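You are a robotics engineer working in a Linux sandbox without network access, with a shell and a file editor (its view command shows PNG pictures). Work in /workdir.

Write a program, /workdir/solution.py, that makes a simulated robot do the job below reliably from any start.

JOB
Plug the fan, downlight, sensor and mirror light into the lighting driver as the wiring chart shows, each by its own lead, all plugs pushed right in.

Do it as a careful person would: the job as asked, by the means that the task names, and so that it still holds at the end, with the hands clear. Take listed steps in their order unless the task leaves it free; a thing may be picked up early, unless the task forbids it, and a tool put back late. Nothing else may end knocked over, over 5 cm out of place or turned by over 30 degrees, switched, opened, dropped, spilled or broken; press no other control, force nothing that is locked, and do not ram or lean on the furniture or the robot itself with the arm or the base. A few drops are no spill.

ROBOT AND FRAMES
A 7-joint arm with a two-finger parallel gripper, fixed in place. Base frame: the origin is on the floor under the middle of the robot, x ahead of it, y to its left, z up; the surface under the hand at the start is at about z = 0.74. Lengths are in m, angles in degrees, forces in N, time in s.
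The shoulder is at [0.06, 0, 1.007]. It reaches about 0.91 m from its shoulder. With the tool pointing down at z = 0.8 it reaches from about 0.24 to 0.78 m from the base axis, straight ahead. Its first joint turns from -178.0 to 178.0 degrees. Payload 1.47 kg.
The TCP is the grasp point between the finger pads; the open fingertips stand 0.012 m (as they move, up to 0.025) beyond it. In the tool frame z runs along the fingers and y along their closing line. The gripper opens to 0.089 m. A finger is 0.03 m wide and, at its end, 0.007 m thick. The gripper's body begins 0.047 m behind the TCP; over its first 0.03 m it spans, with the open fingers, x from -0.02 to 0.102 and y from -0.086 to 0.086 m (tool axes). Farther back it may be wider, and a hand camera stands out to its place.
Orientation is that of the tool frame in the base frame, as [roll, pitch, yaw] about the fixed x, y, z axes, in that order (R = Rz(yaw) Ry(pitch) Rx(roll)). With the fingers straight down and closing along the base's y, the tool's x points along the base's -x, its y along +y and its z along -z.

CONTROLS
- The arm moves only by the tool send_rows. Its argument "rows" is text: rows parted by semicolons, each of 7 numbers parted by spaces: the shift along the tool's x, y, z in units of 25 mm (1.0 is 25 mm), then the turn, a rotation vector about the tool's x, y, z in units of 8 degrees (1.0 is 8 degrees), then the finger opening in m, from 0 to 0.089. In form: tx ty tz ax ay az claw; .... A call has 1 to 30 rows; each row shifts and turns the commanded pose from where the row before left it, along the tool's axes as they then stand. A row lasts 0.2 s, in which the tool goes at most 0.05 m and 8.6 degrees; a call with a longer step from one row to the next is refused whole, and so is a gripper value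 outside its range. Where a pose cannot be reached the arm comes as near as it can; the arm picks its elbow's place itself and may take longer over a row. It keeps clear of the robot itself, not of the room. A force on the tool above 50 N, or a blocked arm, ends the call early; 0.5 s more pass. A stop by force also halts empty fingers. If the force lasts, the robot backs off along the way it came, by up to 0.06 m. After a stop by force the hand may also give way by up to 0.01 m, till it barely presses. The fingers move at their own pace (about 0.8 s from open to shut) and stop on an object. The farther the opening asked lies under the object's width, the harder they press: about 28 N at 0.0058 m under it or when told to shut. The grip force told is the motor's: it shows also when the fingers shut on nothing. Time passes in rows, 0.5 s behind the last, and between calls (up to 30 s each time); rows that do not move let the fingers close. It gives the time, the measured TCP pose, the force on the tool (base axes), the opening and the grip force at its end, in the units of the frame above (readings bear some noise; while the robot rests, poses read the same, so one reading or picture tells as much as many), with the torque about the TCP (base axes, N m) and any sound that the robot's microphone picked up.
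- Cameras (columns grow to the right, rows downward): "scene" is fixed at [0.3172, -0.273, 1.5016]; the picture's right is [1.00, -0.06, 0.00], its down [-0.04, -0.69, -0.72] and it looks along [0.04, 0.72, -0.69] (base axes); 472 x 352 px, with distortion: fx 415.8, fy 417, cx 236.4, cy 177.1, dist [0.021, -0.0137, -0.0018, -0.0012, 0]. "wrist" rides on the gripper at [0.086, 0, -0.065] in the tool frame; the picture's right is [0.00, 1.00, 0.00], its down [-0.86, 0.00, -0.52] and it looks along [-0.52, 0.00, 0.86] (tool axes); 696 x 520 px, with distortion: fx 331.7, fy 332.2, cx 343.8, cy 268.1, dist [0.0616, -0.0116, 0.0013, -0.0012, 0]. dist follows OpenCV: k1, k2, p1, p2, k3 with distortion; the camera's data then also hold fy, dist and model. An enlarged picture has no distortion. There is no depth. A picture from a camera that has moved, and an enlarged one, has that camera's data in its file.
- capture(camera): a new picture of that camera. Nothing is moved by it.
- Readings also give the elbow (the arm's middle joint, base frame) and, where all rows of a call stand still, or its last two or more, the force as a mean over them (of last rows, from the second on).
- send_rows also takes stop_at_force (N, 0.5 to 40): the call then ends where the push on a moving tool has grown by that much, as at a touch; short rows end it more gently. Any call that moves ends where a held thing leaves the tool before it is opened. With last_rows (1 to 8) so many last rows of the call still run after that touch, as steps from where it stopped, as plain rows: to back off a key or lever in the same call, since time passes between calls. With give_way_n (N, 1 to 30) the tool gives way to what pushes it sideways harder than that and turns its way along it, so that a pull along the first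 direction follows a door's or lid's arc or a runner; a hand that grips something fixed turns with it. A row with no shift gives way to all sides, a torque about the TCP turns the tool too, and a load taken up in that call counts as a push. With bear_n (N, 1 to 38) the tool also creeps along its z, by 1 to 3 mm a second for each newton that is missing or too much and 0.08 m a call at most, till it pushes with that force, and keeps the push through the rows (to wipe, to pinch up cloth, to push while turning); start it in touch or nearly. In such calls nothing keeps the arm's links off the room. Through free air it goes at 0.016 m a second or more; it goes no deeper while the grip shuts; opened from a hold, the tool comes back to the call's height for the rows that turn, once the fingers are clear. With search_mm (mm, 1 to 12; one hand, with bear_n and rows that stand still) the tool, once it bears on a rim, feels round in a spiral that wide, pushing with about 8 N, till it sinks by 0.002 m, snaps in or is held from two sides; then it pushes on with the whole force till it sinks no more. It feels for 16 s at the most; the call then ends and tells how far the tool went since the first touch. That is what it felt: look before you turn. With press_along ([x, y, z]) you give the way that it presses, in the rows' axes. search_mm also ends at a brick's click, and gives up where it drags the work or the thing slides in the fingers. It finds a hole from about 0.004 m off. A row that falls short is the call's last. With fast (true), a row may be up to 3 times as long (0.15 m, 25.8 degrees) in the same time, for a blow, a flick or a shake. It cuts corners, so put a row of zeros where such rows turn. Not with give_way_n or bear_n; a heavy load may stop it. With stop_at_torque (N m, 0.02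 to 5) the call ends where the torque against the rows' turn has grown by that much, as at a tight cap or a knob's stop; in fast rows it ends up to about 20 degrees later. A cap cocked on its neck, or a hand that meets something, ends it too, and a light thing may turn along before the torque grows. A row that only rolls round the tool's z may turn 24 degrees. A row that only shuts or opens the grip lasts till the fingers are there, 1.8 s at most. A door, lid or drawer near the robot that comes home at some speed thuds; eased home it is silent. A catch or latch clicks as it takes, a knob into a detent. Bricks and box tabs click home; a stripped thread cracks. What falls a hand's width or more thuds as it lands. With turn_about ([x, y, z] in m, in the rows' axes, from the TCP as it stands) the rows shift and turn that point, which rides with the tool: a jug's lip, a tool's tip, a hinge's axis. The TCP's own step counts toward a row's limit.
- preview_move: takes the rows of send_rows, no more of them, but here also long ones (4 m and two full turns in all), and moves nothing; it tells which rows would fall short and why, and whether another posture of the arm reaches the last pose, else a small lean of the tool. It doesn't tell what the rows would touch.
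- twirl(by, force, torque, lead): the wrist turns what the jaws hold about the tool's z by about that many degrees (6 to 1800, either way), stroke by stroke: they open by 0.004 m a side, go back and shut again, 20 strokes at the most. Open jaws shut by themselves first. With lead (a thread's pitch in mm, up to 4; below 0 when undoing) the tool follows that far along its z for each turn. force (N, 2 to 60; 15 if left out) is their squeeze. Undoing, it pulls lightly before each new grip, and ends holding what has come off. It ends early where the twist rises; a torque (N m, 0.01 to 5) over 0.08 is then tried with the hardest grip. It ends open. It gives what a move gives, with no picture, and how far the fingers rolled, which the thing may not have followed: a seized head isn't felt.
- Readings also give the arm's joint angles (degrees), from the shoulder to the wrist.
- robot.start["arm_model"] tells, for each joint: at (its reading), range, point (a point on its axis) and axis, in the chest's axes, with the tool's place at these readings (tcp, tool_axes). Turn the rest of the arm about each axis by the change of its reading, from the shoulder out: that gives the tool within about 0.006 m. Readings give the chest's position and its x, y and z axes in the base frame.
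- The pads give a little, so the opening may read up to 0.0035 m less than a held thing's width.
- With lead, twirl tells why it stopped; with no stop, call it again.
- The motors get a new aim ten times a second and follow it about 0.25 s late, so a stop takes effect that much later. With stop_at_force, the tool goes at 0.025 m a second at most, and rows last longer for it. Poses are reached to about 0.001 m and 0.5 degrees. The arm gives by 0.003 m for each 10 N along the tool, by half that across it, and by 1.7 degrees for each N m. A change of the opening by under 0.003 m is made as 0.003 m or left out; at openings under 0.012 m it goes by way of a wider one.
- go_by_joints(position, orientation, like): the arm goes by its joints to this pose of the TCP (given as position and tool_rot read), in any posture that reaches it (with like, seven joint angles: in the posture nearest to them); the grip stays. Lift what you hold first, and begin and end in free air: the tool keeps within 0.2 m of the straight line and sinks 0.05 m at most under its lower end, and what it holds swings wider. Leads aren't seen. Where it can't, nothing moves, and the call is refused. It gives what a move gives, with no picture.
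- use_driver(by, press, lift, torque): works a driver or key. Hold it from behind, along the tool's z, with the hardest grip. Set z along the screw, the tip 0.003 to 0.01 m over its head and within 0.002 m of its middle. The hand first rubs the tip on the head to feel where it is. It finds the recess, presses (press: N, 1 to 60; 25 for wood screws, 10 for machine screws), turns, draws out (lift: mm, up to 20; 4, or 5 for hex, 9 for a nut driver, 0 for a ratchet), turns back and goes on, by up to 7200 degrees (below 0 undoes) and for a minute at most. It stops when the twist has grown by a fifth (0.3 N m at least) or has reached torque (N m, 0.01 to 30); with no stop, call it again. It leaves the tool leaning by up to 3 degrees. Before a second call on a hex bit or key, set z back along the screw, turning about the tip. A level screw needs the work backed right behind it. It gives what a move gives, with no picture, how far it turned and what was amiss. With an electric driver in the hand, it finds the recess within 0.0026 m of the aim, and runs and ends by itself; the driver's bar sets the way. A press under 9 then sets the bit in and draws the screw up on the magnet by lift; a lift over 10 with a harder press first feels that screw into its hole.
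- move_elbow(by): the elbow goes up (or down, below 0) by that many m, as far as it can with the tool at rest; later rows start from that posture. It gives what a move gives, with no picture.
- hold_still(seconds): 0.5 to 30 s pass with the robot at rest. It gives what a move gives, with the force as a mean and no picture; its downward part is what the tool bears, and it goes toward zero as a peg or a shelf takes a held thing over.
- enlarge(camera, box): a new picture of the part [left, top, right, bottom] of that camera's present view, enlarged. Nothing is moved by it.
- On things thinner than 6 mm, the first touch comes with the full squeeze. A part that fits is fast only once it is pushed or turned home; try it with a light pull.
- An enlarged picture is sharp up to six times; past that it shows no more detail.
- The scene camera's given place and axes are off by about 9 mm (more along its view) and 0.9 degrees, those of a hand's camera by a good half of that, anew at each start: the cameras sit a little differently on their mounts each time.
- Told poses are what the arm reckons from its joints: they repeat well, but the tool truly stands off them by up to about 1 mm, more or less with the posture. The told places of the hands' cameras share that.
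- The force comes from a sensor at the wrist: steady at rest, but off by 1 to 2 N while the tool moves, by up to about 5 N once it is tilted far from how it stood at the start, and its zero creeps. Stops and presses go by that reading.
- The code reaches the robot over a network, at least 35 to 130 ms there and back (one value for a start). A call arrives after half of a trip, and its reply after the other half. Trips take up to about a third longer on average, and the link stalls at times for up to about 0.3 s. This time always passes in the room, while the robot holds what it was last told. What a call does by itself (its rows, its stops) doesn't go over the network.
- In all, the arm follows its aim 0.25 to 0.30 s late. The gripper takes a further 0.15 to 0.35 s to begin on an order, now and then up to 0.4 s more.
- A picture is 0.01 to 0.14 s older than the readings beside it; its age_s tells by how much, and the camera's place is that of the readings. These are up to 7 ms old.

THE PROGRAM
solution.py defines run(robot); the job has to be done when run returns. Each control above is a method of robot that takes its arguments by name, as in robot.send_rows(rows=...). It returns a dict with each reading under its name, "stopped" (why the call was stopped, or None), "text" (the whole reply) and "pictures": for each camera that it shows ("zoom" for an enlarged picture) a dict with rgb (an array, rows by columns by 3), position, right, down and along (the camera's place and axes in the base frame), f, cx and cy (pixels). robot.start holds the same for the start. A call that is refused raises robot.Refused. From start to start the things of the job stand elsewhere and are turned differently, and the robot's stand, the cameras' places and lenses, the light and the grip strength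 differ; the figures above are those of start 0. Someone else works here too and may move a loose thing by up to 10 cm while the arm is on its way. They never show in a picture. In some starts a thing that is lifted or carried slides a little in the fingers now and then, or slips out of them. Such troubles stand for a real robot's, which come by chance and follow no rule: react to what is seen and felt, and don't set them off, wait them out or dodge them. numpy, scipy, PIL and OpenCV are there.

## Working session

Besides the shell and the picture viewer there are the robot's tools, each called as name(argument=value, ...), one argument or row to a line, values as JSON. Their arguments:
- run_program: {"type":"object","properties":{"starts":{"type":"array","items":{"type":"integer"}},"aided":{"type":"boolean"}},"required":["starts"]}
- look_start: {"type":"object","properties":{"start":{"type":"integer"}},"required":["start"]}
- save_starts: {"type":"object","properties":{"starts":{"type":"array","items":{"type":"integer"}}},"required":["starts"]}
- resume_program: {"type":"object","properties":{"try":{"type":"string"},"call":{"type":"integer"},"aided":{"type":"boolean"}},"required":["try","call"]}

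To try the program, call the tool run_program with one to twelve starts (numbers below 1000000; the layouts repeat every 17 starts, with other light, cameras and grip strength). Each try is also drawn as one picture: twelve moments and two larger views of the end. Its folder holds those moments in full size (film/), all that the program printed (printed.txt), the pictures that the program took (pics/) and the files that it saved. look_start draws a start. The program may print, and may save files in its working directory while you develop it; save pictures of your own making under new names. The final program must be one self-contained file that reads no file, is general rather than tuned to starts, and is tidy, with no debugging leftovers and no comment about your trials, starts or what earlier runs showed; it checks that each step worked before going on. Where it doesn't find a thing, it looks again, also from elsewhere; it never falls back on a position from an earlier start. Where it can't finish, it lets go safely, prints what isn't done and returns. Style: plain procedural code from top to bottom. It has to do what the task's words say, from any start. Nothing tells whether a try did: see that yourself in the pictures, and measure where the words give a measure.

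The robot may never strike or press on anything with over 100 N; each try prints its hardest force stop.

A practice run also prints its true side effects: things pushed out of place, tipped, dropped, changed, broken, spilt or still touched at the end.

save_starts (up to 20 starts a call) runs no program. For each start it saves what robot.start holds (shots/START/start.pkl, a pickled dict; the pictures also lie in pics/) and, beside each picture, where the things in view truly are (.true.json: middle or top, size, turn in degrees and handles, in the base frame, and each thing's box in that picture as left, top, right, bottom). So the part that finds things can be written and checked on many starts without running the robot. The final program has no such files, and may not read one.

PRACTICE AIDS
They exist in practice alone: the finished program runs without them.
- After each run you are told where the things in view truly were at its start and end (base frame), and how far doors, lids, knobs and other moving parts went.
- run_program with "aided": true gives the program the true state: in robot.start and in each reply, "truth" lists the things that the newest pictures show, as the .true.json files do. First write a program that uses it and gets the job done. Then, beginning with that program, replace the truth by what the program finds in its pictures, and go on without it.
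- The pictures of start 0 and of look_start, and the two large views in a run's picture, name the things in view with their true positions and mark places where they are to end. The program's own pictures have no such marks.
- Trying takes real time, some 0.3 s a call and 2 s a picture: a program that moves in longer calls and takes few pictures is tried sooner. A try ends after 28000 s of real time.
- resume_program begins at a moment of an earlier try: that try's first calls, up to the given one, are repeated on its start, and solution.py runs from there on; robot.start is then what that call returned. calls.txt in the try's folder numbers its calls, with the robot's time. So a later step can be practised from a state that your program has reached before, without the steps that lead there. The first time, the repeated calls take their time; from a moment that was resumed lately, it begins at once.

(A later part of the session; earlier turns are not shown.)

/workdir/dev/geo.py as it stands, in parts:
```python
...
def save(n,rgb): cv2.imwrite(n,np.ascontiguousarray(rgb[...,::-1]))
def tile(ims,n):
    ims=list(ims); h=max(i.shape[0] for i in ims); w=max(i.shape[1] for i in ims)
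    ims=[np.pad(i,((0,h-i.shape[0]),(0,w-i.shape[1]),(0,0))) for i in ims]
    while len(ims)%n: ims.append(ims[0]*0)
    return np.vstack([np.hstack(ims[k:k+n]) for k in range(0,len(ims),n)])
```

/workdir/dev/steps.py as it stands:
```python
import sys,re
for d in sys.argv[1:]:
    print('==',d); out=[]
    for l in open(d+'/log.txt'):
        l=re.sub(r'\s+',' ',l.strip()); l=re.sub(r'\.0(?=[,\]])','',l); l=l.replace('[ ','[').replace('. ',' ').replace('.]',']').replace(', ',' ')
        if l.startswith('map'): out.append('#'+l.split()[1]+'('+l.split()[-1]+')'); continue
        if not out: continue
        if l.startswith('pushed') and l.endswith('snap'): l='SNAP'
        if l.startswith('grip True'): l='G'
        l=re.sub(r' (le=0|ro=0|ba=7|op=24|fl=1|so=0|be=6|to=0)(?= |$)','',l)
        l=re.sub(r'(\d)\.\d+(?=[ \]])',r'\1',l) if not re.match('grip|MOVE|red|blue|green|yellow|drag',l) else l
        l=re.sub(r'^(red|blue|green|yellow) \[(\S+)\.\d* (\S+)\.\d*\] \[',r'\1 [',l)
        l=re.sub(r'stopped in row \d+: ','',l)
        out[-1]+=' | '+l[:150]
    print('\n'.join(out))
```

run_program(
  starts=[0,2,3,4,8,9,10,11,13,14,15,16],
  aided=true,
)

```text
start 0: the program ran to its end; ended at 778 s after 446 calls; force stops 0; side effects: none; picture: runs/018_start0/film.png
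truly, at the start (base frame, m): blue lead middle [0.559, 0.226, 0.743]; blue plug middle [0.434, 0.294, 0.747], turned 177.0 degrees; blue plug middle [0.454, 0.333, 0.747], turned 139.0 degrees; yellow lead middle [0.211, 0.477, 0.743]; yellow plug middle [0.24, 0.332, 0.747], turned 179.0 degrees; yellow plug middle [0.282, 0.347, 0.747], turned 30.0 degrees; red lead middle [0.235, 0.563, 0.744]; red plug middle [0.328, 0.456, 0.747], turned -19.0 degrees; red plug middle [0.362, 0.483, 0.747], turned 146.0 degrees; green lead middle [0.507, 0.123, 0.743]; green plug middle [0.382, 0.202, 0.747], turned -71.0 degrees; green plug middle [0.411, 0.235, 0.747], turned -122.0 degrees
truly, at the end (base frame, m): blue lead middle [0.207, 0.455, 0.755]; blue plug middle [0.275, 0.587, 0.776], turned 14.0 degrees; blue plug middle [0.354, 0.508, 0.776], turned 67.0 degrees; yellow lead middle [0.363, 0.307, 0.753]; yellow plug middle [0.53, 0.332, 0.776], turned -112.0 degrees; yellow plug middle [0.386, 0.476, 0.775], turned -126.0 degrees; red lead middle [0.22, 0.484, 0.756]; red plug middle [0.419, 0.443, 0.776], turned -139.0 degrees; red plug middle [0.173, 0.689, 0.776], turned -94.0 degrees; green lead middle [0.448, 0.229, 0.755]; green plug middle [0.451, 0.411, 0.776], turned 17.0 degrees; green plug middle [0.633, 0.23, 0.776], turned 30.0 degrees
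All eight plugs are in, as the chart shows.

start 2: the program ran to its end; ended at 972 s after 526 calls; force stops 0; side effects: none; picture: runs/018_start2/film.png
truly, at the start (base frame, m): blue lead middle [0.475, 0.29, 0.743]; blue plug middle [0.349, 0.351, 0.747], turned -31.0 degrees; blue plug middle [0.364, 0.392, 0.747], turned 142.0 degrees; yellow lead middle [-0.082, 0.573, 0.743]; yellow plug middle [0.05, 0.509, 0.747], turned -110.0 degrees; yellow plug middle [0.064, 0.551, 0.747], turned -112.0 degrees; red lead middle [0.147, 0.549, 0.743]; red plug middle [0.248, 0.442, 0.747], turned 57.0 degrees; red plug middle [0.275, 0.476, 0.747], turned 90.0 degrees; green lead middle [0.298, 0.356, 0.743]; green plug middle [0.152, 0.378, 0.747], turned -47.0 degrees; green plug middle [0.165, 0.42, 0.747], turned -96.0 degrees
truly, at the end (base frame, m): blue lead middle [0.101, 0.49, 0.754]; blue plug middle [0.169, 0.622, 0.776], turned 48.0 degrees; blue plug middle [0.247, 0.544, 0.775], turned 66.0 degrees; yellow lead middle [0.259, 0.34, 0.755]; yellow plug middle [0.424, 0.368, 0.775], turned -133.0 degrees; yellow plug middle [0.28, 0.511, 0.775], turned -121.0 degrees; red lead middle [0.111, 0.523, 0.754]; red plug middle [0.313, 0.479, 0.776], turned -143.0 degrees; red plug middle [0.067, 0.724, 0.776], turned -101.0 degrees; green lead middle [0.342, 0.265, 0.755]; green plug middle [0.345, 0.446, 0.776], turned 27.0 degrees; green plug middle [0.526, 0.265, 0.776], turned 29.0 degrees
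All eight plugs are in, as the chart shows.

start 3: the program ran to its end; ended at 1165 s after 630 calls; force stops 0; side effects: none; picture: runs/018_start3/film.png
truly, at the start (base frame, m): blue lead middle [0.519, 0.256, 0.743]; blue plug middle [0.41, 0.327, 0.747], turned -115.0 degrees; blue plug middle [0.42, 0.37, 0.747], turned 90.0 degrees; yellow lead middle [0.202, 0.402, 0.743]; yellow plug middle [0.29, 0.281, 0.747], turned -165.0 degrees; yellow plug middle [0.318, 0.315, 0.747], turned -118.0 degrees; red lead middle [0.211, 0.473, 0.743]; red plug middle [0.31, 0.376, 0.747], turned -46.0 degrees; red plug middle [0.347, 0.4, 0.747], turned 141.0 degrees; green lead middle [0.446, 0.078, 0.743]; green plug middle [0.354, 0.193, 0.747], turned -90.0 degrees; green plug middle [0.392, 0.215, 0.747], turned -141.0 degrees
truly, at the end (base frame, m): blue lead middle [0.191, 0.414, 0.755]; blue plug middle [0.275, 0.516, 0.776], turned 130.0 degrees; blue plug middle [0.354, 0.438, 0.776], turned 0.0 degrees; yellow lead middle [0.356, 0.245, 0.754]; yellow plug middle [0.53, 0.262, 0.776], turned -119.0 degrees; yellow plug middle [0.386, 0.405, 0.776], turned 165.0 degrees; red lead middle [0.223, 0.411, 0.759]; red plug middle [0.419, 0.373, 0.776], turned 58.0 degrees; red plug middle [0.173, 0.618, 0.776], turned -77.0 degrees; green lead middle [0.453, 0.164, 0.762]; green plug middle [0.451, 0.34, 0.776], turned -45.0 degrees; green plug middle [0.633, 0.159, 0.776], turned -45.0 degrees
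All eight plugs are in, as the chart shows.

start 4: the program ran to its end; ended at 937 s after 509 calls; force stops 0; side effects: none; picture: runs/018_start4/film.png
truly, at the start (base frame, m): blue lead middle [0.603, 0.293, 0.744]; blue plug middle [0.496, 0.387, 0.747], turned 133.0 degrees; blue plug middle [0.525, 0.419, 0.747], turned 152.0 degrees; yellow lead middle [0.181, 0.583, 0.744]; yellow plug middle [0.22, 0.441, 0.747], turned 75.0 degrees; yellow plug middle [0.258, 0.459, 0.747], turned -65.0 degrees; red lead middle [0.174, 0.55, 0.744]; red plug middle [0.302, 0.48, 0.747], turned 160.0 degrees; red plug middle [0.32, 0.52, 0.747], turned -15.0 degrees; green lead middle [0.564, 0.25, 0.743]; green plug middle [0.437, 0.325, 0.747], turned -71.0 degrees; green plug middle [0.465, 0.359, 0.747], turned -122.0 degrees
truly, at the end (base frame, m): blue lead middle [0.211, 0.52, 0.754]; blue plug middle [0.275, 0.657, 0.776], turned 52.0 degrees; blue plug middle [0.354, 0.579, 0.776], turned 40.0 degrees; yellow lead middle [0.448, 0.388, 0.76]; yellow plug middle [0.531, 0.402, 0.776], turned 42.0 degrees; yellow plug middle [0.386, 0.546, 0.776], turned -85.0 degrees; red lead middle [0.221, 0.556, 0.754]; red plug middle [0.419, 0.514, 0.776], turned -134.0 degrees; red plug middle [0.173, 0.76, 0.776], turned -143.0 degrees; green lead middle [0.443, 0.319, 0.755]; green plug middle [0.451, 0.481, 0.776], turned 55.0 degrees; green plug middle [0.633, 0.301, 0.776], turned 178.0 degrees
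All eight plugs are in, as the chart shows.

start 8: the program ran to its end; ended at 1302 s after 719 calls; force stops 0; side effects: none; picture: runs/018_start8/film.png
truly, at the start (base frame, m): blue lead middle [0.577, 0.145, 0.743]; blue plug middle [0.479, 0.253, 0.747], turned -30.0 degrees; blue plug middle [0.512, 0.279, 0.747], turned 116.0 degrees; yellow lead middle [0.167, 0.446, 0.745]; yellow plug middle [0.243, 0.314, 0.747], turned 95.0 degrees; yellow plug middle [0.259, 0.344, 0.747], turned -64.0 degrees; red lead middle [0.223, 0.437, 0.743]; red plug middle [0.343, 0.356, 0.747], turned 154.0 degrees; red plug middle [0.364, 0.392, 0.747], turned 126.0 degrees; green lead middle [0.546, 0.121, 0.744]; green plug middle [0.416, 0.185, 0.747], turned -49.0 degrees; green plug middle [0.436, 0.222, 0.747], turned -78.0 degrees
truly, at the end (base frame, m): blue lead middle [0.252, 0.409, 0.76]; blue plug middle [0.389, 0.473, 0.776], turned -166.0 degrees; blue plug middle [0.311, 0.551, 0.776], turned -109.0 degrees; yellow lead middle [0.396, 0.274, 0.753]; yellow plug middle [0.565, 0.297, 0.776], turned -119.0 degrees; yellow plug middle [0.422, 0.44, 0.776], turned -136.0 degrees; red lead middle [0.251, 0.452, 0.755]; red plug middle [0.454, 0.408, 0.776], turned 155.0 degrees; red plug middle [0.208, 0.654, 0.776], turned -131.0 degrees; green lead middle [0.483, 0.197, 0.755]; green plug middle [0.487, 0.375, 0.776], turned 56.0 degrees; green plug middle [0.668, 0.194, 0.776], turned 27.0 degrees; wiring chart middle [0.537, 0.688, 0.873], turned -50.0 degrees
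All eight plugs are in, as the chart shows.

start 9: the program ran to its end; ended at 1055 s after 650 calls; force stops 0; side effects: none; picture: runs/018_start9/film.png
truly, at the start (base frame, m): blue lead middle [0.482, 0.348, 0.743]; blue plug middle [0.35, 0.415, 0.747], turned -12.0 degrees; blue plug middle [0.375, 0.45, 0.747], turned 4.0 degrees; yellow lead middle [0.16, 0.544, 0.743]; yellow plug middle [0.194, 0.402, 0.747], turned -52.0 degrees; yellow plug middle [0.235, 0.417, 0.747], turned 129.0 degrees; red lead middle [0.092, 0.628, 0.744]; red plug middle [0.23, 0.571, 0.747], turned -10.0 degrees; red plug middle [0.238, 0.621, 0.747], turned -5.0 degrees; green lead middle [0.412, 0.289, 0.743]; green plug middle [0.271, 0.332, 0.747], turned -56.0 degrees; green plug middle [0.29, 0.371, 0.747], turned -106.0 degrees
truly, at the end (base frame, m): blue lead middle [0.176, 0.497, 0.756]; blue plug middle [0.318, 0.544, 0.775], turned 57.0 degrees; blue plug middle [0.24, 0.622, 0.776], turned 57.0 degrees; yellow lead middle [0.335, 0.37, 0.759]; yellow plug middle [0.494, 0.368, 0.776], turned -123.0 degrees; yellow plug middle [0.351, 0.511, 0.776], turned -133.0 degrees; red lead middle [0.185, 0.52, 0.755]; red plug middle [0.384, 0.478, 0.776], turned -111.0 degrees; red plug middle [0.137, 0.725, 0.776], turned -138.0 degrees; green lead middle [0.412, 0.264, 0.757]; green plug middle [0.416, 0.446, 0.776], turned 38.0 degrees; green plug middle [0.597, 0.265, 0.776], turned 34.0 degrees
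All eight plugs are in, as the chart shows.

start 10: the program ran to its end; ended at 48 s after 30 calls; force stops 0; side effects: none; picture: runs/018_start10/film.png
truly, at the start (base frame, m): blue lead middle [0.525, 0.252, 0.743]; blue plug middle [0.405, 0.314, 0.747], turned -121.0 degrees; blue plug middle [0.417, 0.356, 0.747], turned 139.0 degrees; yellow lead middle [0.019, 0.475, 0.743]; yellow plug middle [0.125, 0.373, 0.747], turned -117.0 degrees; yellow plug middle [0.151, 0.409, 0.747], turned 76.0 degrees; red lead middle [0.184, 0.544, 0.743]; red plug middle [0.249, 0.412, 0.747], turned 32.0 degrees; red plug middle [0.285, 0.437, 0.747], turned 68.0 degrees; green lead middle [0.334, 0.194, 0.743]; green plug middle [0.278, 0.33, 0.747], turned -90.0 degrees; green plug middle [0.321, 0.34, 0.747], turned -157.0 degrees
truly, at the end (base frame, m): blue lead middle [0.525, 0.252, 0.743]; blue plug middle [0.405, 0.314, 0.747], turned -121.0 degrees; blue plug middle [0.417, 0.356, 0.747], turned 139.0 degrees; red lead middle [0.184, 0.544, 0.743]; red plug middle [0.249, 0.412, 0.747], turned 32.0 degrees; red plug middle [0.285, 0.437, 0.747], turned 68.0 degrees; green lead middle [0.334, 0.194, 0.743]; green plug middle [0.278, 0.33, 0.747], turned -90.0 degrees; green plug middle [0.321, 0.34, 0.747], turned -157.0 degrees; wiring chart middle [0.535, 0.62, 0.873], turned -39.0 degrees
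Not done: the wiring chart couldn't be read, so nothing is plugged in.

start 11: the program ran to its end; ended at 1190 s after 632 calls; force stops 0; side effects: none; picture: runs/018_start11/film.png
truly, at the start (base frame, m): blue lead middle [0.509, 0.194, 0.744]; blue plug middle [0.408, 0.315, 0.747], turned 114.0 degrees; blue plug middle [0.46, 0.32, 0.747], turned -3.0 degrees; yellow lead middle [0.063, 0.399, 0.742]; yellow plug middle [0.191, 0.322, 0.747], turned -131.0 degrees; yellow plug middle [0.201, 0.355, 0.747], turned -113.0 degrees; red lead middle [0.201, 0.41, 0.743]; red plug middle [0.341, 0.366, 0.747], turned 30.0 degrees; red plug middle [0.348, 0.41, 0.747], turned 171.0 degrees; green lead middle [0.514, 0.132, 0.743]; green plug middle [0.368, 0.149, 0.747], turned 121.0 degrees; green plug middle [0.378, 0.19, 0.747], turned -34.0 degrees
truly, at the end (base frame, m): blue lead middle [0.285, 0.372, 0.759]; blue plug middle [0.275, 0.516, 0.776], turned -47.0 degrees; blue plug middle [0.354, 0.438, 0.776], turned -63.0 degrees; yellow lead middle [0.359, 0.241, 0.752]; yellow plug middle [0.529, 0.261, 0.776], turned -121.0 degrees; yellow plug middle [0.386, 0.405, 0.776], turned -136.0 degrees; red lead middle [0.217, 0.416, 0.755]; red plug middle [0.419, 0.373, 0.776], turned -117.0 degrees; red plug middle [0.173, 0.618, 0.776], turned -132.0 degrees; green lead middle [0.452, 0.159, 0.759]; green plug middle [0.633, 0.159, 0.776], turned -148.0 degrees; green plug middle [0.452, 0.34, 0.776], turned 136.0 degrees
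All eight plugs are in, as the chart shows.

start 13: the program ran to its end; ended at 878 s after 481 calls; force stops 0; side effects: none; picture: runs/018_start13/film.png
truly, at the start (base frame, m): blue lead middle [0.53, 0.305, 0.743]; blue plug middle [0.445, 0.425, 0.747], turned -19.0 degrees; blue plug middle [0.485, 0.445, 0.747], turned -43.0 degrees; yellow lead middle [0.103, 0.494, 0.74]; yellow plug middle [0.243, 0.448, 0.747], turned -83.0 degrees; yellow plug middle [0.25, 0.491, 0.747], turned -106.0 degrees; red lead middle [0.285, 0.589, 0.743]; red plug middle [0.355, 0.465, 0.747], turned 94.0 degrees; red plug middle [0.394, 0.485, 0.747], turned 124.0 degrees; green lead middle [0.463, 0.2, 0.743]; green plug middle [0.361, 0.306, 0.747], turned -85.0 degrees; green plug middle [0.397, 0.332, 0.747], turned -136.0 degrees
truly, at the end (base frame, m): blue lead middle [0.28, 0.451, 0.754]; blue plug middle [0.346, 0.587, 0.776], turned 81.0 degrees; blue plug middle [0.424, 0.508, 0.776], turned 47.0 degrees; yellow lead middle [0.433, 0.308, 0.752]; yellow plug middle [0.601, 0.332, 0.776], turned 55.0 degrees; yellow plug middle [0.457, 0.476, 0.776], turned -157.0 degrees; red lead middle [0.292, 0.484, 0.754]; red plug middle [0.49, 0.443, 0.776], turned -65.0 degrees; red plug middle [0.243, 0.689, 0.775], turned -135.0 degrees; green lead middle [0.534, 0.243, 0.757]; green plug middle [0.522, 0.411, 0.776], turned 3.0 degrees
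All eight plugs are in, as the chart shows.

start 14: the program ran to its end; ended at 801 s after 475 calls; force stops 0; side effects: none; picture: runs/018_start14/film.png
truly, at the start (base frame, m): blue lead middle [0.519, 0.254, 0.743]; blue plug middle [0.42, 0.363, 0.747], turned -12.0 degrees; blue plug middle [0.457, 0.388, 0.747], turned -35.0 degrees; yellow lead middle [0.157, 0.431, 0.743]; yellow plug middle [0.249, 0.316, 0.747], turned -124.0 degrees; yellow plug middle [0.279, 0.349, 0.747], turned 69.0 degrees; red lead middle [0.227, 0.537, 0.743]; red plug middle [0.338, 0.441, 0.747], turned 54.0 degrees; red plug middle [0.362, 0.478, 0.747], turned 91.0 degrees; green lead middle [0.442, 0.168, 0.743]; green plug middle [0.339, 0.274, 0.747], turned -85.0 degrees; green plug middle [0.375, 0.299, 0.747], turned -135.0 degrees
truly, at the end (base frame, m): blue lead middle [0.218, 0.443, 0.754]; blue plug middle [0.275, 0.587, 0.776], turned 44.0 degrees; blue plug middle [0.354, 0.508, 0.776], turned 73.0 degrees; yellow lead middle [0.363, 0.307, 0.752]; yellow plug middle [0.53, 0.332, 0.775], turned -134.0 degrees; yellow plug middle [0.386, 0.476, 0.775], turned -126.0 degrees; red lead middle [0.217, 0.487, 0.754]; red plug middle [0.419, 0.443, 0.775], turned -123.0 degrees; red plug middle [0.173, 0.689, 0.776], turned -113.0 degrees; green lead middle [0.447, 0.231, 0.755]; green plug middle [0.451, 0.411, 0.776], turned -10.0 degrees; green plug middle [0.632, 0.23, 0.776], turned 32.0 degrees
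All eight plugs are in, as the chart shows.

start 15: the program ran to its end; ended at 1634 s after 1070 calls; force stops 0; side effects: none; picture: runs/018_start15/film.png
truly, at the start (base frame, m): blue lead middle [0.612, 0.224, 0.743]; blue plug middle [0.489, 0.305, 0.747], turned 2.0 degrees; blue plug middle [0.519, 0.338, 0.747], turned -21.0 degrees; yellow lead middle [0.124, 0.579, 0.743]; yellow plug middle [0.172, 0.428, 0.747], turned 124.0 degrees; yellow plug middle [0.197, 0.467, 0.747], turned -62.0 degrees; red lead middle [0.211, 0.572, 0.743]; red plug middle [0.289, 0.448, 0.747], turned -102.0 degrees; red plug middle [0.322, 0.476, 0.747], turned 102.0 degrees; green lead middle [0.384, 0.226, 0.743]; green plug middle [0.314, 0.356, 0.747], turned -100.0 degrees; green plug middle [0.356, 0.371, 0.747], turned -151.0 degrees
truly, at the end (base frame, m): blue lead middle [0.211, 0.45, 0.754]; blue plug middle [0.275, 0.587, 0.776], turned 132.0 degrees; blue plug middle [0.354, 0.508, 0.776], turned 117.0 degrees; yellow lead middle [0.386, 0.327, 0.777]; yellow plug middle [0.528, 0.331, 0.776], turned 130.0 degrees; yellow plug middle [0.386, 0.476, 0.776], turned -143.0 degrees; red lead middle [0.235, 0.508, 0.761]; red plug middle [0.417, 0.443, 0.776], turned 161.0 degrees; red plug middle [0.173, 0.689, 0.776], turned 57.0 degrees; green lead middle [0.445, 0.232, 0.754]; green plug middle [0.451, 0.411, 0.775], turned 40.0 degrees; green plug middle [0.632, 0.23, 0.776], turned 29.0 degrees

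start 16: the program ran to its end; ended at 772 s after 450 calls; force stops 0; side effects: none; picture: runs/018_start16/film.png
truly, at the start (base frame, m): blue lead middle [0.45, -0.13, 0.745]; blue plug middle [0.473, 0.015, 0.747], turned -67.0 degrees; blue plug middle [0.514, 0.003, 0.747], turned 4.0 degrees; yellow lead middle [0.426, 0.232, 0.745]; yellow plug middle [0.388, 0.093, 0.747], turned 56.0 degrees; yellow plug middle [0.431, 0.086, 0.747], turned 30.0 degrees; red lead middle [0.401, 0.325, 0.743]; red plug middle [0.441, 0.184, 0.747], turned -9.0 degrees; red plug middle [0.481, 0.202, 0.747], turned 113.0 degrees; green lead middle [0.421, -0.131, 0.744]; green plug middle [0.312, -0.032, 0.747], turned -91.0 degrees; green plug middle [0.348, -0.004, 0.747], turned -139.0 degrees; wiring chart middle [0.802, 0.155, 0.873], turned -89.0 degrees
truly, at the end (base frame, m): blue lead middle [0.373, 0.201, 0.756]; blue plug middle [0.51, 0.159, 0.776], turned -5.0 degrees; blue plug middle [0.51, 0.27, 0.776], turned 45.0 degrees; yellow lead middle [0.372, 0.015, 0.755]; yellow plug middle [0.51, -0.09, 0.776], turned 39.0 degrees; yellow plug middle [0.509, 0.113, 0.775], turned 179.0 degrees; red lead middle [0.398, 0.241, 0.755]; red plug middle [0.51, 0.067, 0.776], turned -169.0 degrees; green lead middle [0.427, -0.128, 0.769]; green plug middle [0.509, 0.02, 0.776], turned 0.0 degrees; green plug middle [0.509, -0.235, 0.777], turned 130.0 degrees
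The arm keeps its posture: it found no way there; nothing moved
All eight plugs are in, as the chart shows.
```

```bash
cd /workdir; python3 dev/steps.py runs/018_start{15,8,3,11,9} | cut -c1-420; cat runs/018_start10/log.txt; cat src/40_chart.py
```

```text
== runs/018_start15
#0(0) | yellow [-200 142 7] [-113 0 -2] -> -0.18 | plug in tu=0 | G | SNAP
#1(1) | yellow [-103 95 7] [-104 0 -2] -> 0.023 | lay out [-144 134 1] [132] tu=-360 ba=0 fl=-2 be=3 from 63 to [-230 -60] 60 | G | held 0.0016
#2(1) | yellow [-144 39 7] [35 0 2] -> 0.023 | plug in tu=-360 to=0.0862 | G | SNAP
#3(2) | lay out [-189 268 1] [248 252] tu=0 ba=0 fl=-2 be=3 to=0 from 310 to [-230 400] -75 | G | held 0.0024
#4(2) | red [-193 169 7] [-109 0 0] -> -0.023 | plug in tu=0 ro=8 ba=3 be=3 to=0.0738 | G | SNAP
#5(3) | red [-96 39 7] [27 0 0] -> 0.325 | lay out [-195 10 13] [109] tu=-360 ba=0 fl=-2 from 333 to [-230 240] 45 | G | MOVE [-196 11 112] [-207 0 0] got [-192 10 109] [-207 0 0] F [4 3 -2] 0.0029 J [62 -3 -3 141 0 41 40] the force on the tool changed by | held 0.0029
#6(3) | MOVE [-24 41 149] [0 -12 0] got [-106 113 143] [0 10 0] F [0 1 0] 0.024 J [175 -51 -92 118 -64 66 -115] None | red [-96 41 7] [28 0 1] -> 0.325 | lay out [-235 31 6] [161] tu=-360 ba=0 fl=-2 from 335 to [-230 180] 60 | G | MOVE [-236 32 138] [-205 0 0] got [-233 32 117] [-205 0 0] F [4 2 -1] 0.0032 J [50 -10 14 147 3 42 41] the force on the tool changed by | held 0.0032
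#7(3) | red [-91 56 7] [39 0 2] -> 0.325 | plug in tu=0 ba=3 op=20 to=0.154 | G | SNAP
#8(4) | MOVE [-90 -574 113] [-42 -9 0] got [-88 -559 116] [-42 -7 0] F [0 0 0] 0.024 J [-5 72 30 23 -28 94 -177] None | MOVE [5 -473 151] [-42 -10 0] got [-82 -550 119] [-42 -7 0] F [0 0 0] 0.024 J [-3 72 30 21 -28 96 -176] None | lay out [-66 -391 28] [208 292] tu=-360 ba=0 fl=-2 from 378 to [-110 0] 105 | grip False short 1.8 width 0.0
#9(4) | MOVE [-5 -438 149] [-41 -12 0] got [-45 -475 136] [-41 -11 0] F [0 0 0] 0.024 J [5 71 21 19 -19 101 -172] None | lay out [-66 -388 54] [206 294] tu=-360 ba=0 fl=-2 from 369 to [-190 -100] 90 | grip False short 1.3 width 0.0
#10(4) | MOVE [-82 -573 113] [-42 -9 0] got [-80 -555 117] [-42 -6 0] F [0 0 0] 0.024 J [-4 71 28 25 -26 93 -176] None | MOVE [6 -472 152] [-42 -9 0] got [-78 -551 119] [-42 -6 0] F [0 0 0] 0.024 J [-5 69 29 29 -26 92 -175] None | lay out [-25 -403 27] [234 266] tu=-360 le=12 ro=-10 ba=0 op=16 fl=-2 from 137 to [-110 320] -105 | grip False short 1.5 width 0.0
#11(4) | lay out [-51 -397 59] [220 280] tu=-360 ba=0 fl=-2 from 380 to [-230 40] 75 | grip False short 1.2 width 0.0
#12(4) | blue [-63 -169 7] [93 0 -0] -> 0.18 | blue [-19 -167 7] [92 0 -2] -> 0.069 | lay out [-57 -323 1] [142 358] tu=-360 ro=-10 ba=0 op=16 fl=-2 be=0 from 353 to [-170 -100] 90 | grip False short 1.6 width 0.0008
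#13(4) | blue [-63 -169 7] [93 0 -0] -> 0.18 | blue [-19 -167 7] [93 0 -2] -> 0.069 | MOVE [0 -456 149] [-42 -12 0] got [-88 -540 119] [-42 -9 0] F [0 0 0] 0.0236 J [-5 69 31 28 -28 95 -174] None | lay out [-62 -447 68] [249 251] tu=-360 ba=0 fl=-2 from 125 to [-110 320] -105 | grip False short 0.8 width 0.0
#14(4) | blue [-63 -170 7] [93 0 -0] -> 0.18 | blue [-19 -167 7] [92 0 -2] -> 0.069 | lay out [-55 -304 2] [123 377] tu=-360 ro=-10 ba=0 fl=-2 be=0 from 352 to [-150 440] -90 | grip False short 1.4 width 0.0
#15(4) | blue [-63 -170 7] [93 0 -0] -> 0.18 | blue [-18.6 -164 ] [-19 -167 7] [92 0 -2] -> 0.069 | MOVE [-81 -573 113] [-42 -9 0] got [-81 -555 117] [-42 -6 0] F [0 0 0] 0.024 J [-6 71 33 26 -31 93 -175] None | MOVE [7 -472 152] [-42 -9 0] got [-74 -546 118] [-42 -6 0] F [1 0 0] 0.024 J [-4 72 33 23 -30 95 -174] None | lay out [-64 -384 18] [203 297] tu=-360 ba=0 fl=-2 from 361 to [-190 -100] 90 | grip False short 1
#16(4) | blue [-62.1 -166 ] [-63 -169 7] [93 0 -0] -> 0.18 | blue [-18 -163.1] [-19 -167 7] [93 0 -2] -> 0.069 | lay out [-63 -381 58] [198 302] tu=-360 ba=0 fl=-2 from 360 to [-190 -100] 90 | grip False short 1.0 width 0.0
#17(4) | lay out [-248 -239 35 ] [222 278] tu=-360 ba=0 fl=-2 to=0 from 360 to [-230 -20] -75 | grip False short 0.8 width 0.0
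#18(4) | lay out [-233 -211 54] [185 315] tu=-360 ba=0 fl=-2 from 341 to [-210 -400] 75 | grip False short 1.1 width 0.0
#19(4) | lay out [-252 -241 1] [225 275] tu=-360 ba=0 fl=-2 be=3 to=0 from 378 to [-290 -440] 60 | G | held 0.0024
#20(4) | green [-238 -217 7] [57 0 -1] -> -0.069 | plug in tu=-360 | G | SNAP
#21(5) | green [-108 -233 7] [-12 0 2] -> -0.325 | plug in tu=-360 | G | SNAP
#22(6) | blue [-62.2 -167 ] [-63 -169 7] [93 0 3] -> 0.18 | blue [-19 -167 7] [93 0 -2] -> 0.069 | shift tu=-360 ba=-14 op=19 to=0 to [-99 -197 26 ] -312.015 | G
#23(6) | blue [-109 -209.2] [-108 -204 7] [63 0 1] -> 0.18 | plug in tu=-180 le=20 ba=17 be=0 to=0.225 | G | MOVE [-70 180 100] [-180 -20 0] got [-100 -67 99] [-142 -20 0] F [1 0 -1] 0.0139 J [7 8 37 138 20 21 -57] the force on the tool changed by
#24(6) | blue [-92 -45 9] [62 -8 -1] -> 0.18 | plug in tu=-360 ba=3 so=15 to=0.159 | G | SNAP
#25(7) | blue [-21.3 -143 ] [-24 -141 7] [-20 0 -1] -> 0.069 | plug in tu=0 le=10 ro=-8 ba=12 be=0 to=0.0864 | G | SNAP
#26(8) | real 1536 maps 27
== runs/018_start8
#0(0) | yellow [-231 61 7] [-102 0 2] -> -0.18 | plug in tu=0 fl=4 be=2 to=0.341 | G | SNAP
#1(1) | yellow [-65 -45 7] [1 0 -0] -> 0.023 | plug in tu=0 | G | SNAP
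#2(2) | lay out [-199 264 2 ] [248 252] tu=0 ba=0 fl=-2 be=4 from 299 to [-230 400] -75 | G | held 0.0031
#3(2) | red [-206 160 7] [-63 0 2] -> -0.023 | plug in tu=0 | G | SNAP
#4(3) | red [-87 163 7] [9 0 -0] -> 0.325 | plug in tu=0 | G | SNAP
#5(4) | no hold [-149 -328 3 ] False | lay out [-94 -331 1] [166 334] tu=-360 ro=10 ba=0 fl=-2 be=0 to=0 from 170 to [-270 440] -60 | G | MOVE [-93 133 449] [-150 0 10] got [-110 41 449] [-176 0 10] F [0 0 0] 0.0 J [44 7 17 72 -12 103 10] the held thing left the tool; t thud | held 0.0
#6(4) | lay out [-29 -35 55] [103 397] tu=-360 ba=0 fl=-2 from 413 to [-170 400] -90 | G | held 0.0031
#7(4) | blue [-202 127 7] [-95 0 1] -> 0.069 | plug in tu=0 ba=3 fl=4 be=2.2 | G | SNAP
#8(5) | blue [-66 339 9] [-2 5 -2] -> 0.18 | plug in tu=0 ro=-8 ba=17 op=20 be=5 to=0.353 | G | SNAP
#9(6) | lay out [-178 -374 39 ] [227 273] tu=-360 ba=0 fl=-2 to=0 from 356 to [-270 -40] -60 | grip False short 1.1 width 0.0
#10(6) | lay out [-183 -374 1] [225 275] tu=-360 ba=0 fl=-2 be=3 to=0 from 363 to [-270 -60] -60 | G | held 0.0005
#11(6) | green [-154 -270 7] [-70 0 3] -> -0.325 | plug in tu=0 | G | SNAP
#12(7) | lay out [-182 -186 2] [91] tu=-360 ba=0 fl=-2 be=4 from 23 to [-230 -80] 0 | G | held 0.0036
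#13(7) | green [-149 -68 9] [33 -0 -22] -> -0.069 | plug in tu=-360 | grip False short 0.5 width 0.0192 | not picked
#14(7) | green [-149 -68.5] [-149 -69 9] [32 -0 -25] -> -0.069 | plug in tu=-360 ba=17 | grip False short 1.2 width 0.0195 | not picked
#15(7) | green [-149 -68 9] [32 -0 -25] -> -0.069 | shift tu=-360 ba=-5 to [-98 -106 26 ] -360.0 | grip False short 0.6 width 0.0192 | not picked
#16(7) | lay out [-243 -129 3 ] [114] tu=-360 ba=0 fl=-2 be=4 from 51 to [-250 -100] 15 | G | held 0.0036
#17(7) | green [-164 -75 7] [26 0 3] -> -0.069 | plug in tu=-360 | G | SNAP
#18(8) | real 1298 maps 19
== runs/018_start3
#0(0) | yellow [-172 3 7] [-92 0 1] -> -0.18 | plug in tu=0 | G | SNAP
#1(1) | yellow [-121 -3 7] [-104 0 1] -> 0.023 | plug in tu=0 | G | SNAP
#2(2) | lay out [-210 224 2 ] [240 261] tu=-360 ba=0 fl=-2 be=4 to=0 from 313 to [-270 -60] 60 | G | held 0.0035
#3(2) | red [-190 160 7] [36 0 2] -> 0.325 | plug in tu=0 | G | MOVE [-60 325 100] [0 0 0] got [-163 195 101] [28 0 0] F [0 0 0] 0.014 J [175 -49 -91 130 -57 64 -136] None
#4(2) | red [-148 202 7] [45 0 0] -> 0.325 | plug in tu=0 | G | SNAP
#5(3) | red [-89 145.7] [-89 147 7] [-10 0 0] -> -0.023 | plug in tu=0 | G | SNAP
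#6(4) | lay out [-41 -284 2 ] [244 256] tu=-180 ba=0 fl=-2 be=4 to=0 from 433 to [-250 -100] 60 | G | MOVE [-201 -15 203] [-30 0 0] got [-196 -9 208] [-30 0 0] F [0 0 0] 0.0 J [-76 39 132 143 -30 68 -120] the held thing left the tool; th | held 0.0
#7(4) | lay out [-240 -96 52] [231 269] tu=-360 ba=0 fl=-2 to=0 from 355 to [-290 -40] 45 | grip False short 0.6 width 0.0
#8(4) | lay out [-243 -103 9] [233 267] tu=-360 ba=0 fl=-2 to=0 from 393 to [-290 -40] 45 | G | held 0.0031
#9(4) | blue [-232 188 7] [100 0 -1] -> 0.18 | plug in tu=-360 so=15 | G | SNAP
#10(5) | blue [-66 140 7] [47 0 -1] -> 0.069 | plug in tu=-360 ro=8 be=3.39 | G | SNAP
#11(6) | lay out [-244 -340 39] [229 271] tu=-360 ba=0 fl=-2 from 351 to [-270 -440] 60 | grip False short 1.2 width 0.0
#12(6) | lay out [-211 -354 3] [221 279] tu=-360 ba=0 fl=-2 be=5 from 127 to [-230 -440] 75 | G | held 0.0035
#13(6) | green [-115 -277 7] [62 0 -1] -> -0.069 | plug in tu=-360 fl=4 be=2 to=0.137 | G | SNAP
#14(7) | green [-23 -242 7] [-18 0 -0] -> -0.326 | plug in tu=-360 le=10 be=3.45 | G | SNAP
#15(8) | real 1130 maps 16
== runs/018_start11
#0(0) | yellow [-212 103 7] [-69 0 1] -> -0.18 | plug in tu=0 op=20 to=0.197 | G | SNAP
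#1(1) | yellow [-131.8 80 ] [-132 80 7] [48 0 -1] -> 0.023 | plug in tu=-360 | G | SNAP
#2(2) | lay out [-201 250 2 ] [250 250] tu=0 ba=0 fl=-2 be=4 to=0 from 287 to [-230 400] -75 | G | held 0.0008
#3(2) | red [-191.1 132 ] [-191 132 7] [-78 0 1] -> -0.023 | plug in tu=0 | G | SNAP
#4(3) | red [-65 171 7] [10 0 -0] -> 0.325 | plug in tu=0 | G | SNAP
#5(4) | lay out [-121 -282 56 ] [222 278] tu=-360 ba=0 fl=-2 to=0 from 338 to [-290 -40] 45 | grip False short 0.5 width 0.0
#6(4) | lay out [-116 -273 58] [209 291] tu=-360 ba=0 fl=-2 from 331 to [-230 120] 75 | grip False short 1.0 width 0.0
#7(4) | lay out [-111 -234 63] [173 327] tu=-360 ba=0 fl=-2 from 341 to [-270 -120] 60 | grip False short 0.7 width 0.0
#8(4) | lay out [-98 -200 2] [134 366] tu=-360 ba=0 fl=-2 be=4 to=0 from 337 to [-190 -100] 90 | G | MOVE [-190 287 482] [-180 0 0] got [-186 159 482] [-209 0 0] F [0 0 0] 0.0 J [66 -8 7 83 1 105 57] the held thing left the tool; t thud | held 0.0
#9(4) | blue [-120 194 7] [116 0 -1] -> 0.18 | plug in tu=-360 ro=-8 op=20 so=15 be=3 to=0.266 | G | SNAP
#10(5) | blue [-73.5 192 ] [-74 192 7] [61 0 -2] -> 0.069 | plug in tu=-360 ro=-15 ba=3 op=20 be=1 to=0.682 | G | SNAP
#11(6) | lay out [-39 -241 12] [149 351] tu=-360 ba=0 fl=-2 to=0 from 91 to [-150 -440] 90 | G | held 0.0032
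#12(6) | green [-224 -307 7] [90 0 -1] -> -0.069 | plug in tu=-360 | G | SNAP
#13(7) | green [-23 -166 7] [18 0 -1] -> -0.325 | lay out [-132 -186 3] [114] tu=-360 ba=0 fl=-2 be=5 to=0 from 352 to [-250 -300] -15 | G | held 0.0032
#14(7) | green [-150 -316 7] [-10 0 -0] -> -0.325 | plug in tu=-360 | G | SNAP
#15(8) | real 1102 maps 16
== runs/018_start9
#0(0) | yellow [-203 58 7] [-113 0 -2] -> -0.18 | plug in tu=0 | G | SNAP
#1(1) | yellow [-154 5 7] [224 0 -3] -> 0.023 | plug in tu=-360 | G | SNAP
#2(2) | MOVE [-110 375 148] [0 -12 0] got [-138 406 144] [0 -5 0] F [0 0 0] 0.0239 J [90 69 20 23 -14 92 -127] None | lay out [-176 379 1] [249 251] tu=0 ba=0 fl=-2 be=3 to=0 from 307 to [-230 400] -75 | G | held 0.0036
#3(2) | red [-200 148 7] [-72 0 -1] -> -0.023 | plug in tu=0 | G | SNAP
#4(3) | red [-73 176 7] [11 0 -2] -> 0.325 | plug in tu=0 le=10 be=3.45 | G | SNAP
#5(4) | lay out [-25 -294 2 ] [250 250] tu=-180 le=-12 ba=0 fl=-2 be=0 to=0 from 438 to [-290 -60] 45 | G | held 0.0029
#6(4) | lay out [-257 -39 1] [202 298] tu=-360 ba=0 fl=-2 be=3 to=0 from 155 to [-270 440] -60 | G | MOVE [-168 262 307] [-150 0 0] got [-156 244 313] [-150 0 0] F [0 0 0] 0.0 J [54 23 43 79 -16 84 21] the held thing left the tool; th | held 0.0
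#7(4) | blue [-124 227 7] [-104 0 -2] -> 0.18 | plug in tu=0 ro=-15 ba=3 be=1 to=0.561 | grip False short 3.3 width 0.0239 | not picked
#8(4) | MOVE [-36 315 148] [0 -12 0] got [-75 360 144] [0 -2 0] F [0 0 0] 0.0239 J [85 70 21 21 -18 91 -133] None | blue [-107 314.9] None None -> 0.069 | blue [-124 227 7] [-104 0 0] -> 0.18 | MOVE [-82 513 140] [0 9 0] got [-83 417 139] [0 9 0] F [0 1 0] 0.0239 J [94 73 11 18 -18 84 -128] None | MOVE [3 413 148] [0 -12 0] got [-83 416 139] [0 9 0] F [0 1 0] 0.0239 J [94 73 11 18 -18 84 -128] None | lay out [-70 445
#9(4) | MOVE [-37 313 148] [0 -12 0] got [-72 353 145] [0 -3 0] F [0 0 0] 0.0239 J [86 64 7 31 -4 87 -136] None | blue [-107.4 312.9] None None -> 0.069 | blue [-124 227 7] [-104 0 -1] -> 0.18 | shift tu=0 ba=-14 fl=4 be=2 to [-162 253 29] -58.889 | G
#10(4) | blue [-196 235 7] [-114 0 -3] -> 0.069 | plug in tu=0 op=20 to=0.291 | G | SNAP
#11(5) | blue [-235 72 7] [-107 0 -2] -> 0.18 | plug in tu=0 to=0.108 | G | SNAP
#12(6) | lay out [-145 -271 42] [223 277] tu=-360 ba=0 fl=-2 to=0 from 373 to [-270 -440] 60 | grip False short 0.8 width 0.0
#13(6) | lay out [-142 -290 2 ] [240 260] tu=-360 ba=0 fl=-2 be=4 to=0 from 410 to [-270 -420] 60 | G | held 0.0011
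#14(6) | green [-203 -209 7] [38 0 2] -> -0.069 | plug in tu=-360 | G | SNAP
#15(7) | green [-99 -205 7] [-6 0 -1] -> -0.325 | plug in tu=-360 | G | SNAP
#16(8) | real 1107 maps 17
real 60 maps 0
# ---------------------------------------------------------------- the wiring chart

def lettering(patch, dark):
    """The word or digit in a patch, cut to its own bounds and scaled to one size; None if there is none."""
    ink = cv2.normalize(-patch if dark else patch, None, 0, 255, cv2.NORM_MINMAX).astype(np.uint8)
    mask = cv2.threshold(ink, 0, 1, cv2.THRESH_OTSU)[1]
    height, width = mask.shape
    letters = [(x, y, x + w, y + h) for x, y, w, h, _ in cv2.connectedComponentsWithStats(mask)[2][1:]
               if x > 0 and y > 0 and x + w < width and y + h < height and h > 0.25 * height]
    if not letters:
        return None
    (left, top), (right, bottom) = np.min(letters, 0)[:2], np.max(letters, 0)[2:]
    sign = cv2.resize(ink[top:bottom, left:right].astype(np.float32), (96 if dark else 16, 20), interpolation=cv2.INTER_AREA)
    sign = cv2.GaussianBlur(sign, (0, 0), 1.0).ravel()
    return unit(sign - sign.mean())


def socket_labels(job, socket):
    """The lettering over a socket, as each picture of it shows it."""
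    step, width = 0.0004, 0.030 if socket["is_port"] else 0.088
    points = grid(socket["at"] + [0, width / 2, 0.031], [0, -step, 0], [0, 0, -step], int(width / step), 62)
    labels = []
    for picture in socket["pictures"]:
        view = as_view(picture, job["frame"], job["mount"])
        patch, inside = sample(view, grey(view), points)
        labels.append(lettering(patch, not socket["is_port"]) if inside.all() else None)
    return [label for label in labels if label is not None]


def chart_rows(job, view):
    """For each colour, the digit to the left of its bar on the chart and the word to the right; None if not in view."""
    bars = {}
    for colour in HUES:
        count, parts, stats, _ = cv2.connectedComponentsWithStats(np.uint8(colours_in(job, view) == colour))
        if count < 2:
            return None
        pixels = np.argwhere(parts == 1 + stats[1:, cv2.CC_STAT_AREA].argmax())[:, ::-1].astype(float)
        middle = pixels.mean(0)
        way = np.linalg.svd(pixels - middle, full_matrices=False)[2][0]
        ends = middle + np.percentile((pixels - middle) @ way, [0.5, 99.5])[:, None] * way
        bars[colour] = ends[np.argsort(-rays(view, ends)[:, 1])]
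    order = sorted(bars, key=lambda colour: -rays(view, bars[colour].mean(0))[2])
    sheet = np.array([[(0, row), (1, row)] for row in range(len(order))], float).reshape(-1, 2)
    to_picture = cv2.findHomography(sheet, np.concatenate([bars[colour] for colour in order]))[0]
    if to_picture is None:
        return None

    def patch(left, right, row):
        spots = np.stack(np.meshgrid(np.arange(left, right, 0.004), row + np.arange(-0.55, 0.27, 0.012)), -1)
        pixels = cv2.perspectiveTransform(spots, to_picture).astype(np.float32)
        return cv2.remap(grey(view), pixels, None, cv2.INTER_CUBIC)

    rows = {colour: (lettering(patch(-0.30, -0.04, row), False), lettering(patch(1.03, 1.90, row), True))
            for row, colour in enumerate(order)}
    return None if any(sign is None for pair in rows.values() for sign in pair) else rows


def match_chart(job, rows):
    """For each colour, the port and the fitting's socket whose labels its row of the chart repeats; None if in doubt."""
    wiring = {colour: [] for colour in rows}
    for side, is_port in enumerate((True, False)):
        sockets = [s for s in job["sockets"] if s["is_port"] == is_port]
        labels = [socket_labels(job, s) for s in sockets]
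        likeness = np.array([[max([label @ row[side] for label in seen], default=0.0) for seen in labels]
                             for row in rows.values()])
        for colour, alike, k in zip(rows, likeness, linear_sum_assignment(-likeness)[1]):
            if alike[k] < max(0.6, alike.max()):
                return None
            wiring[colour].append(sockets[k])
    return wiring
```

```bash
cd /workdir && ls runs/018_start10/pics | grep png | tail -22; python3 - <<'E'
import sys,glob,cv2; sys.path.insert(0,'dev')
from geo import save,tile
f=sorted(glob.glob('runs/018_start10/pics/*wrist.png'))[-6:]
save('view/b.png',tile([cv2.imread(x)[...,::-1] for x in f],3))
E
```

```text
000_scene.png
000_wrist.png
002_wrist.png
005_wrist.png
007_wrist.png
010_wrist.png
012_wrist.png
014_wrist.png
017_wrist.png
019_wrist.png
022_wrist.png
024_wrist.png
027_wrist.png
029_wrist.png
031_wrist.png
034_wrist.png
036_wrist.png
```

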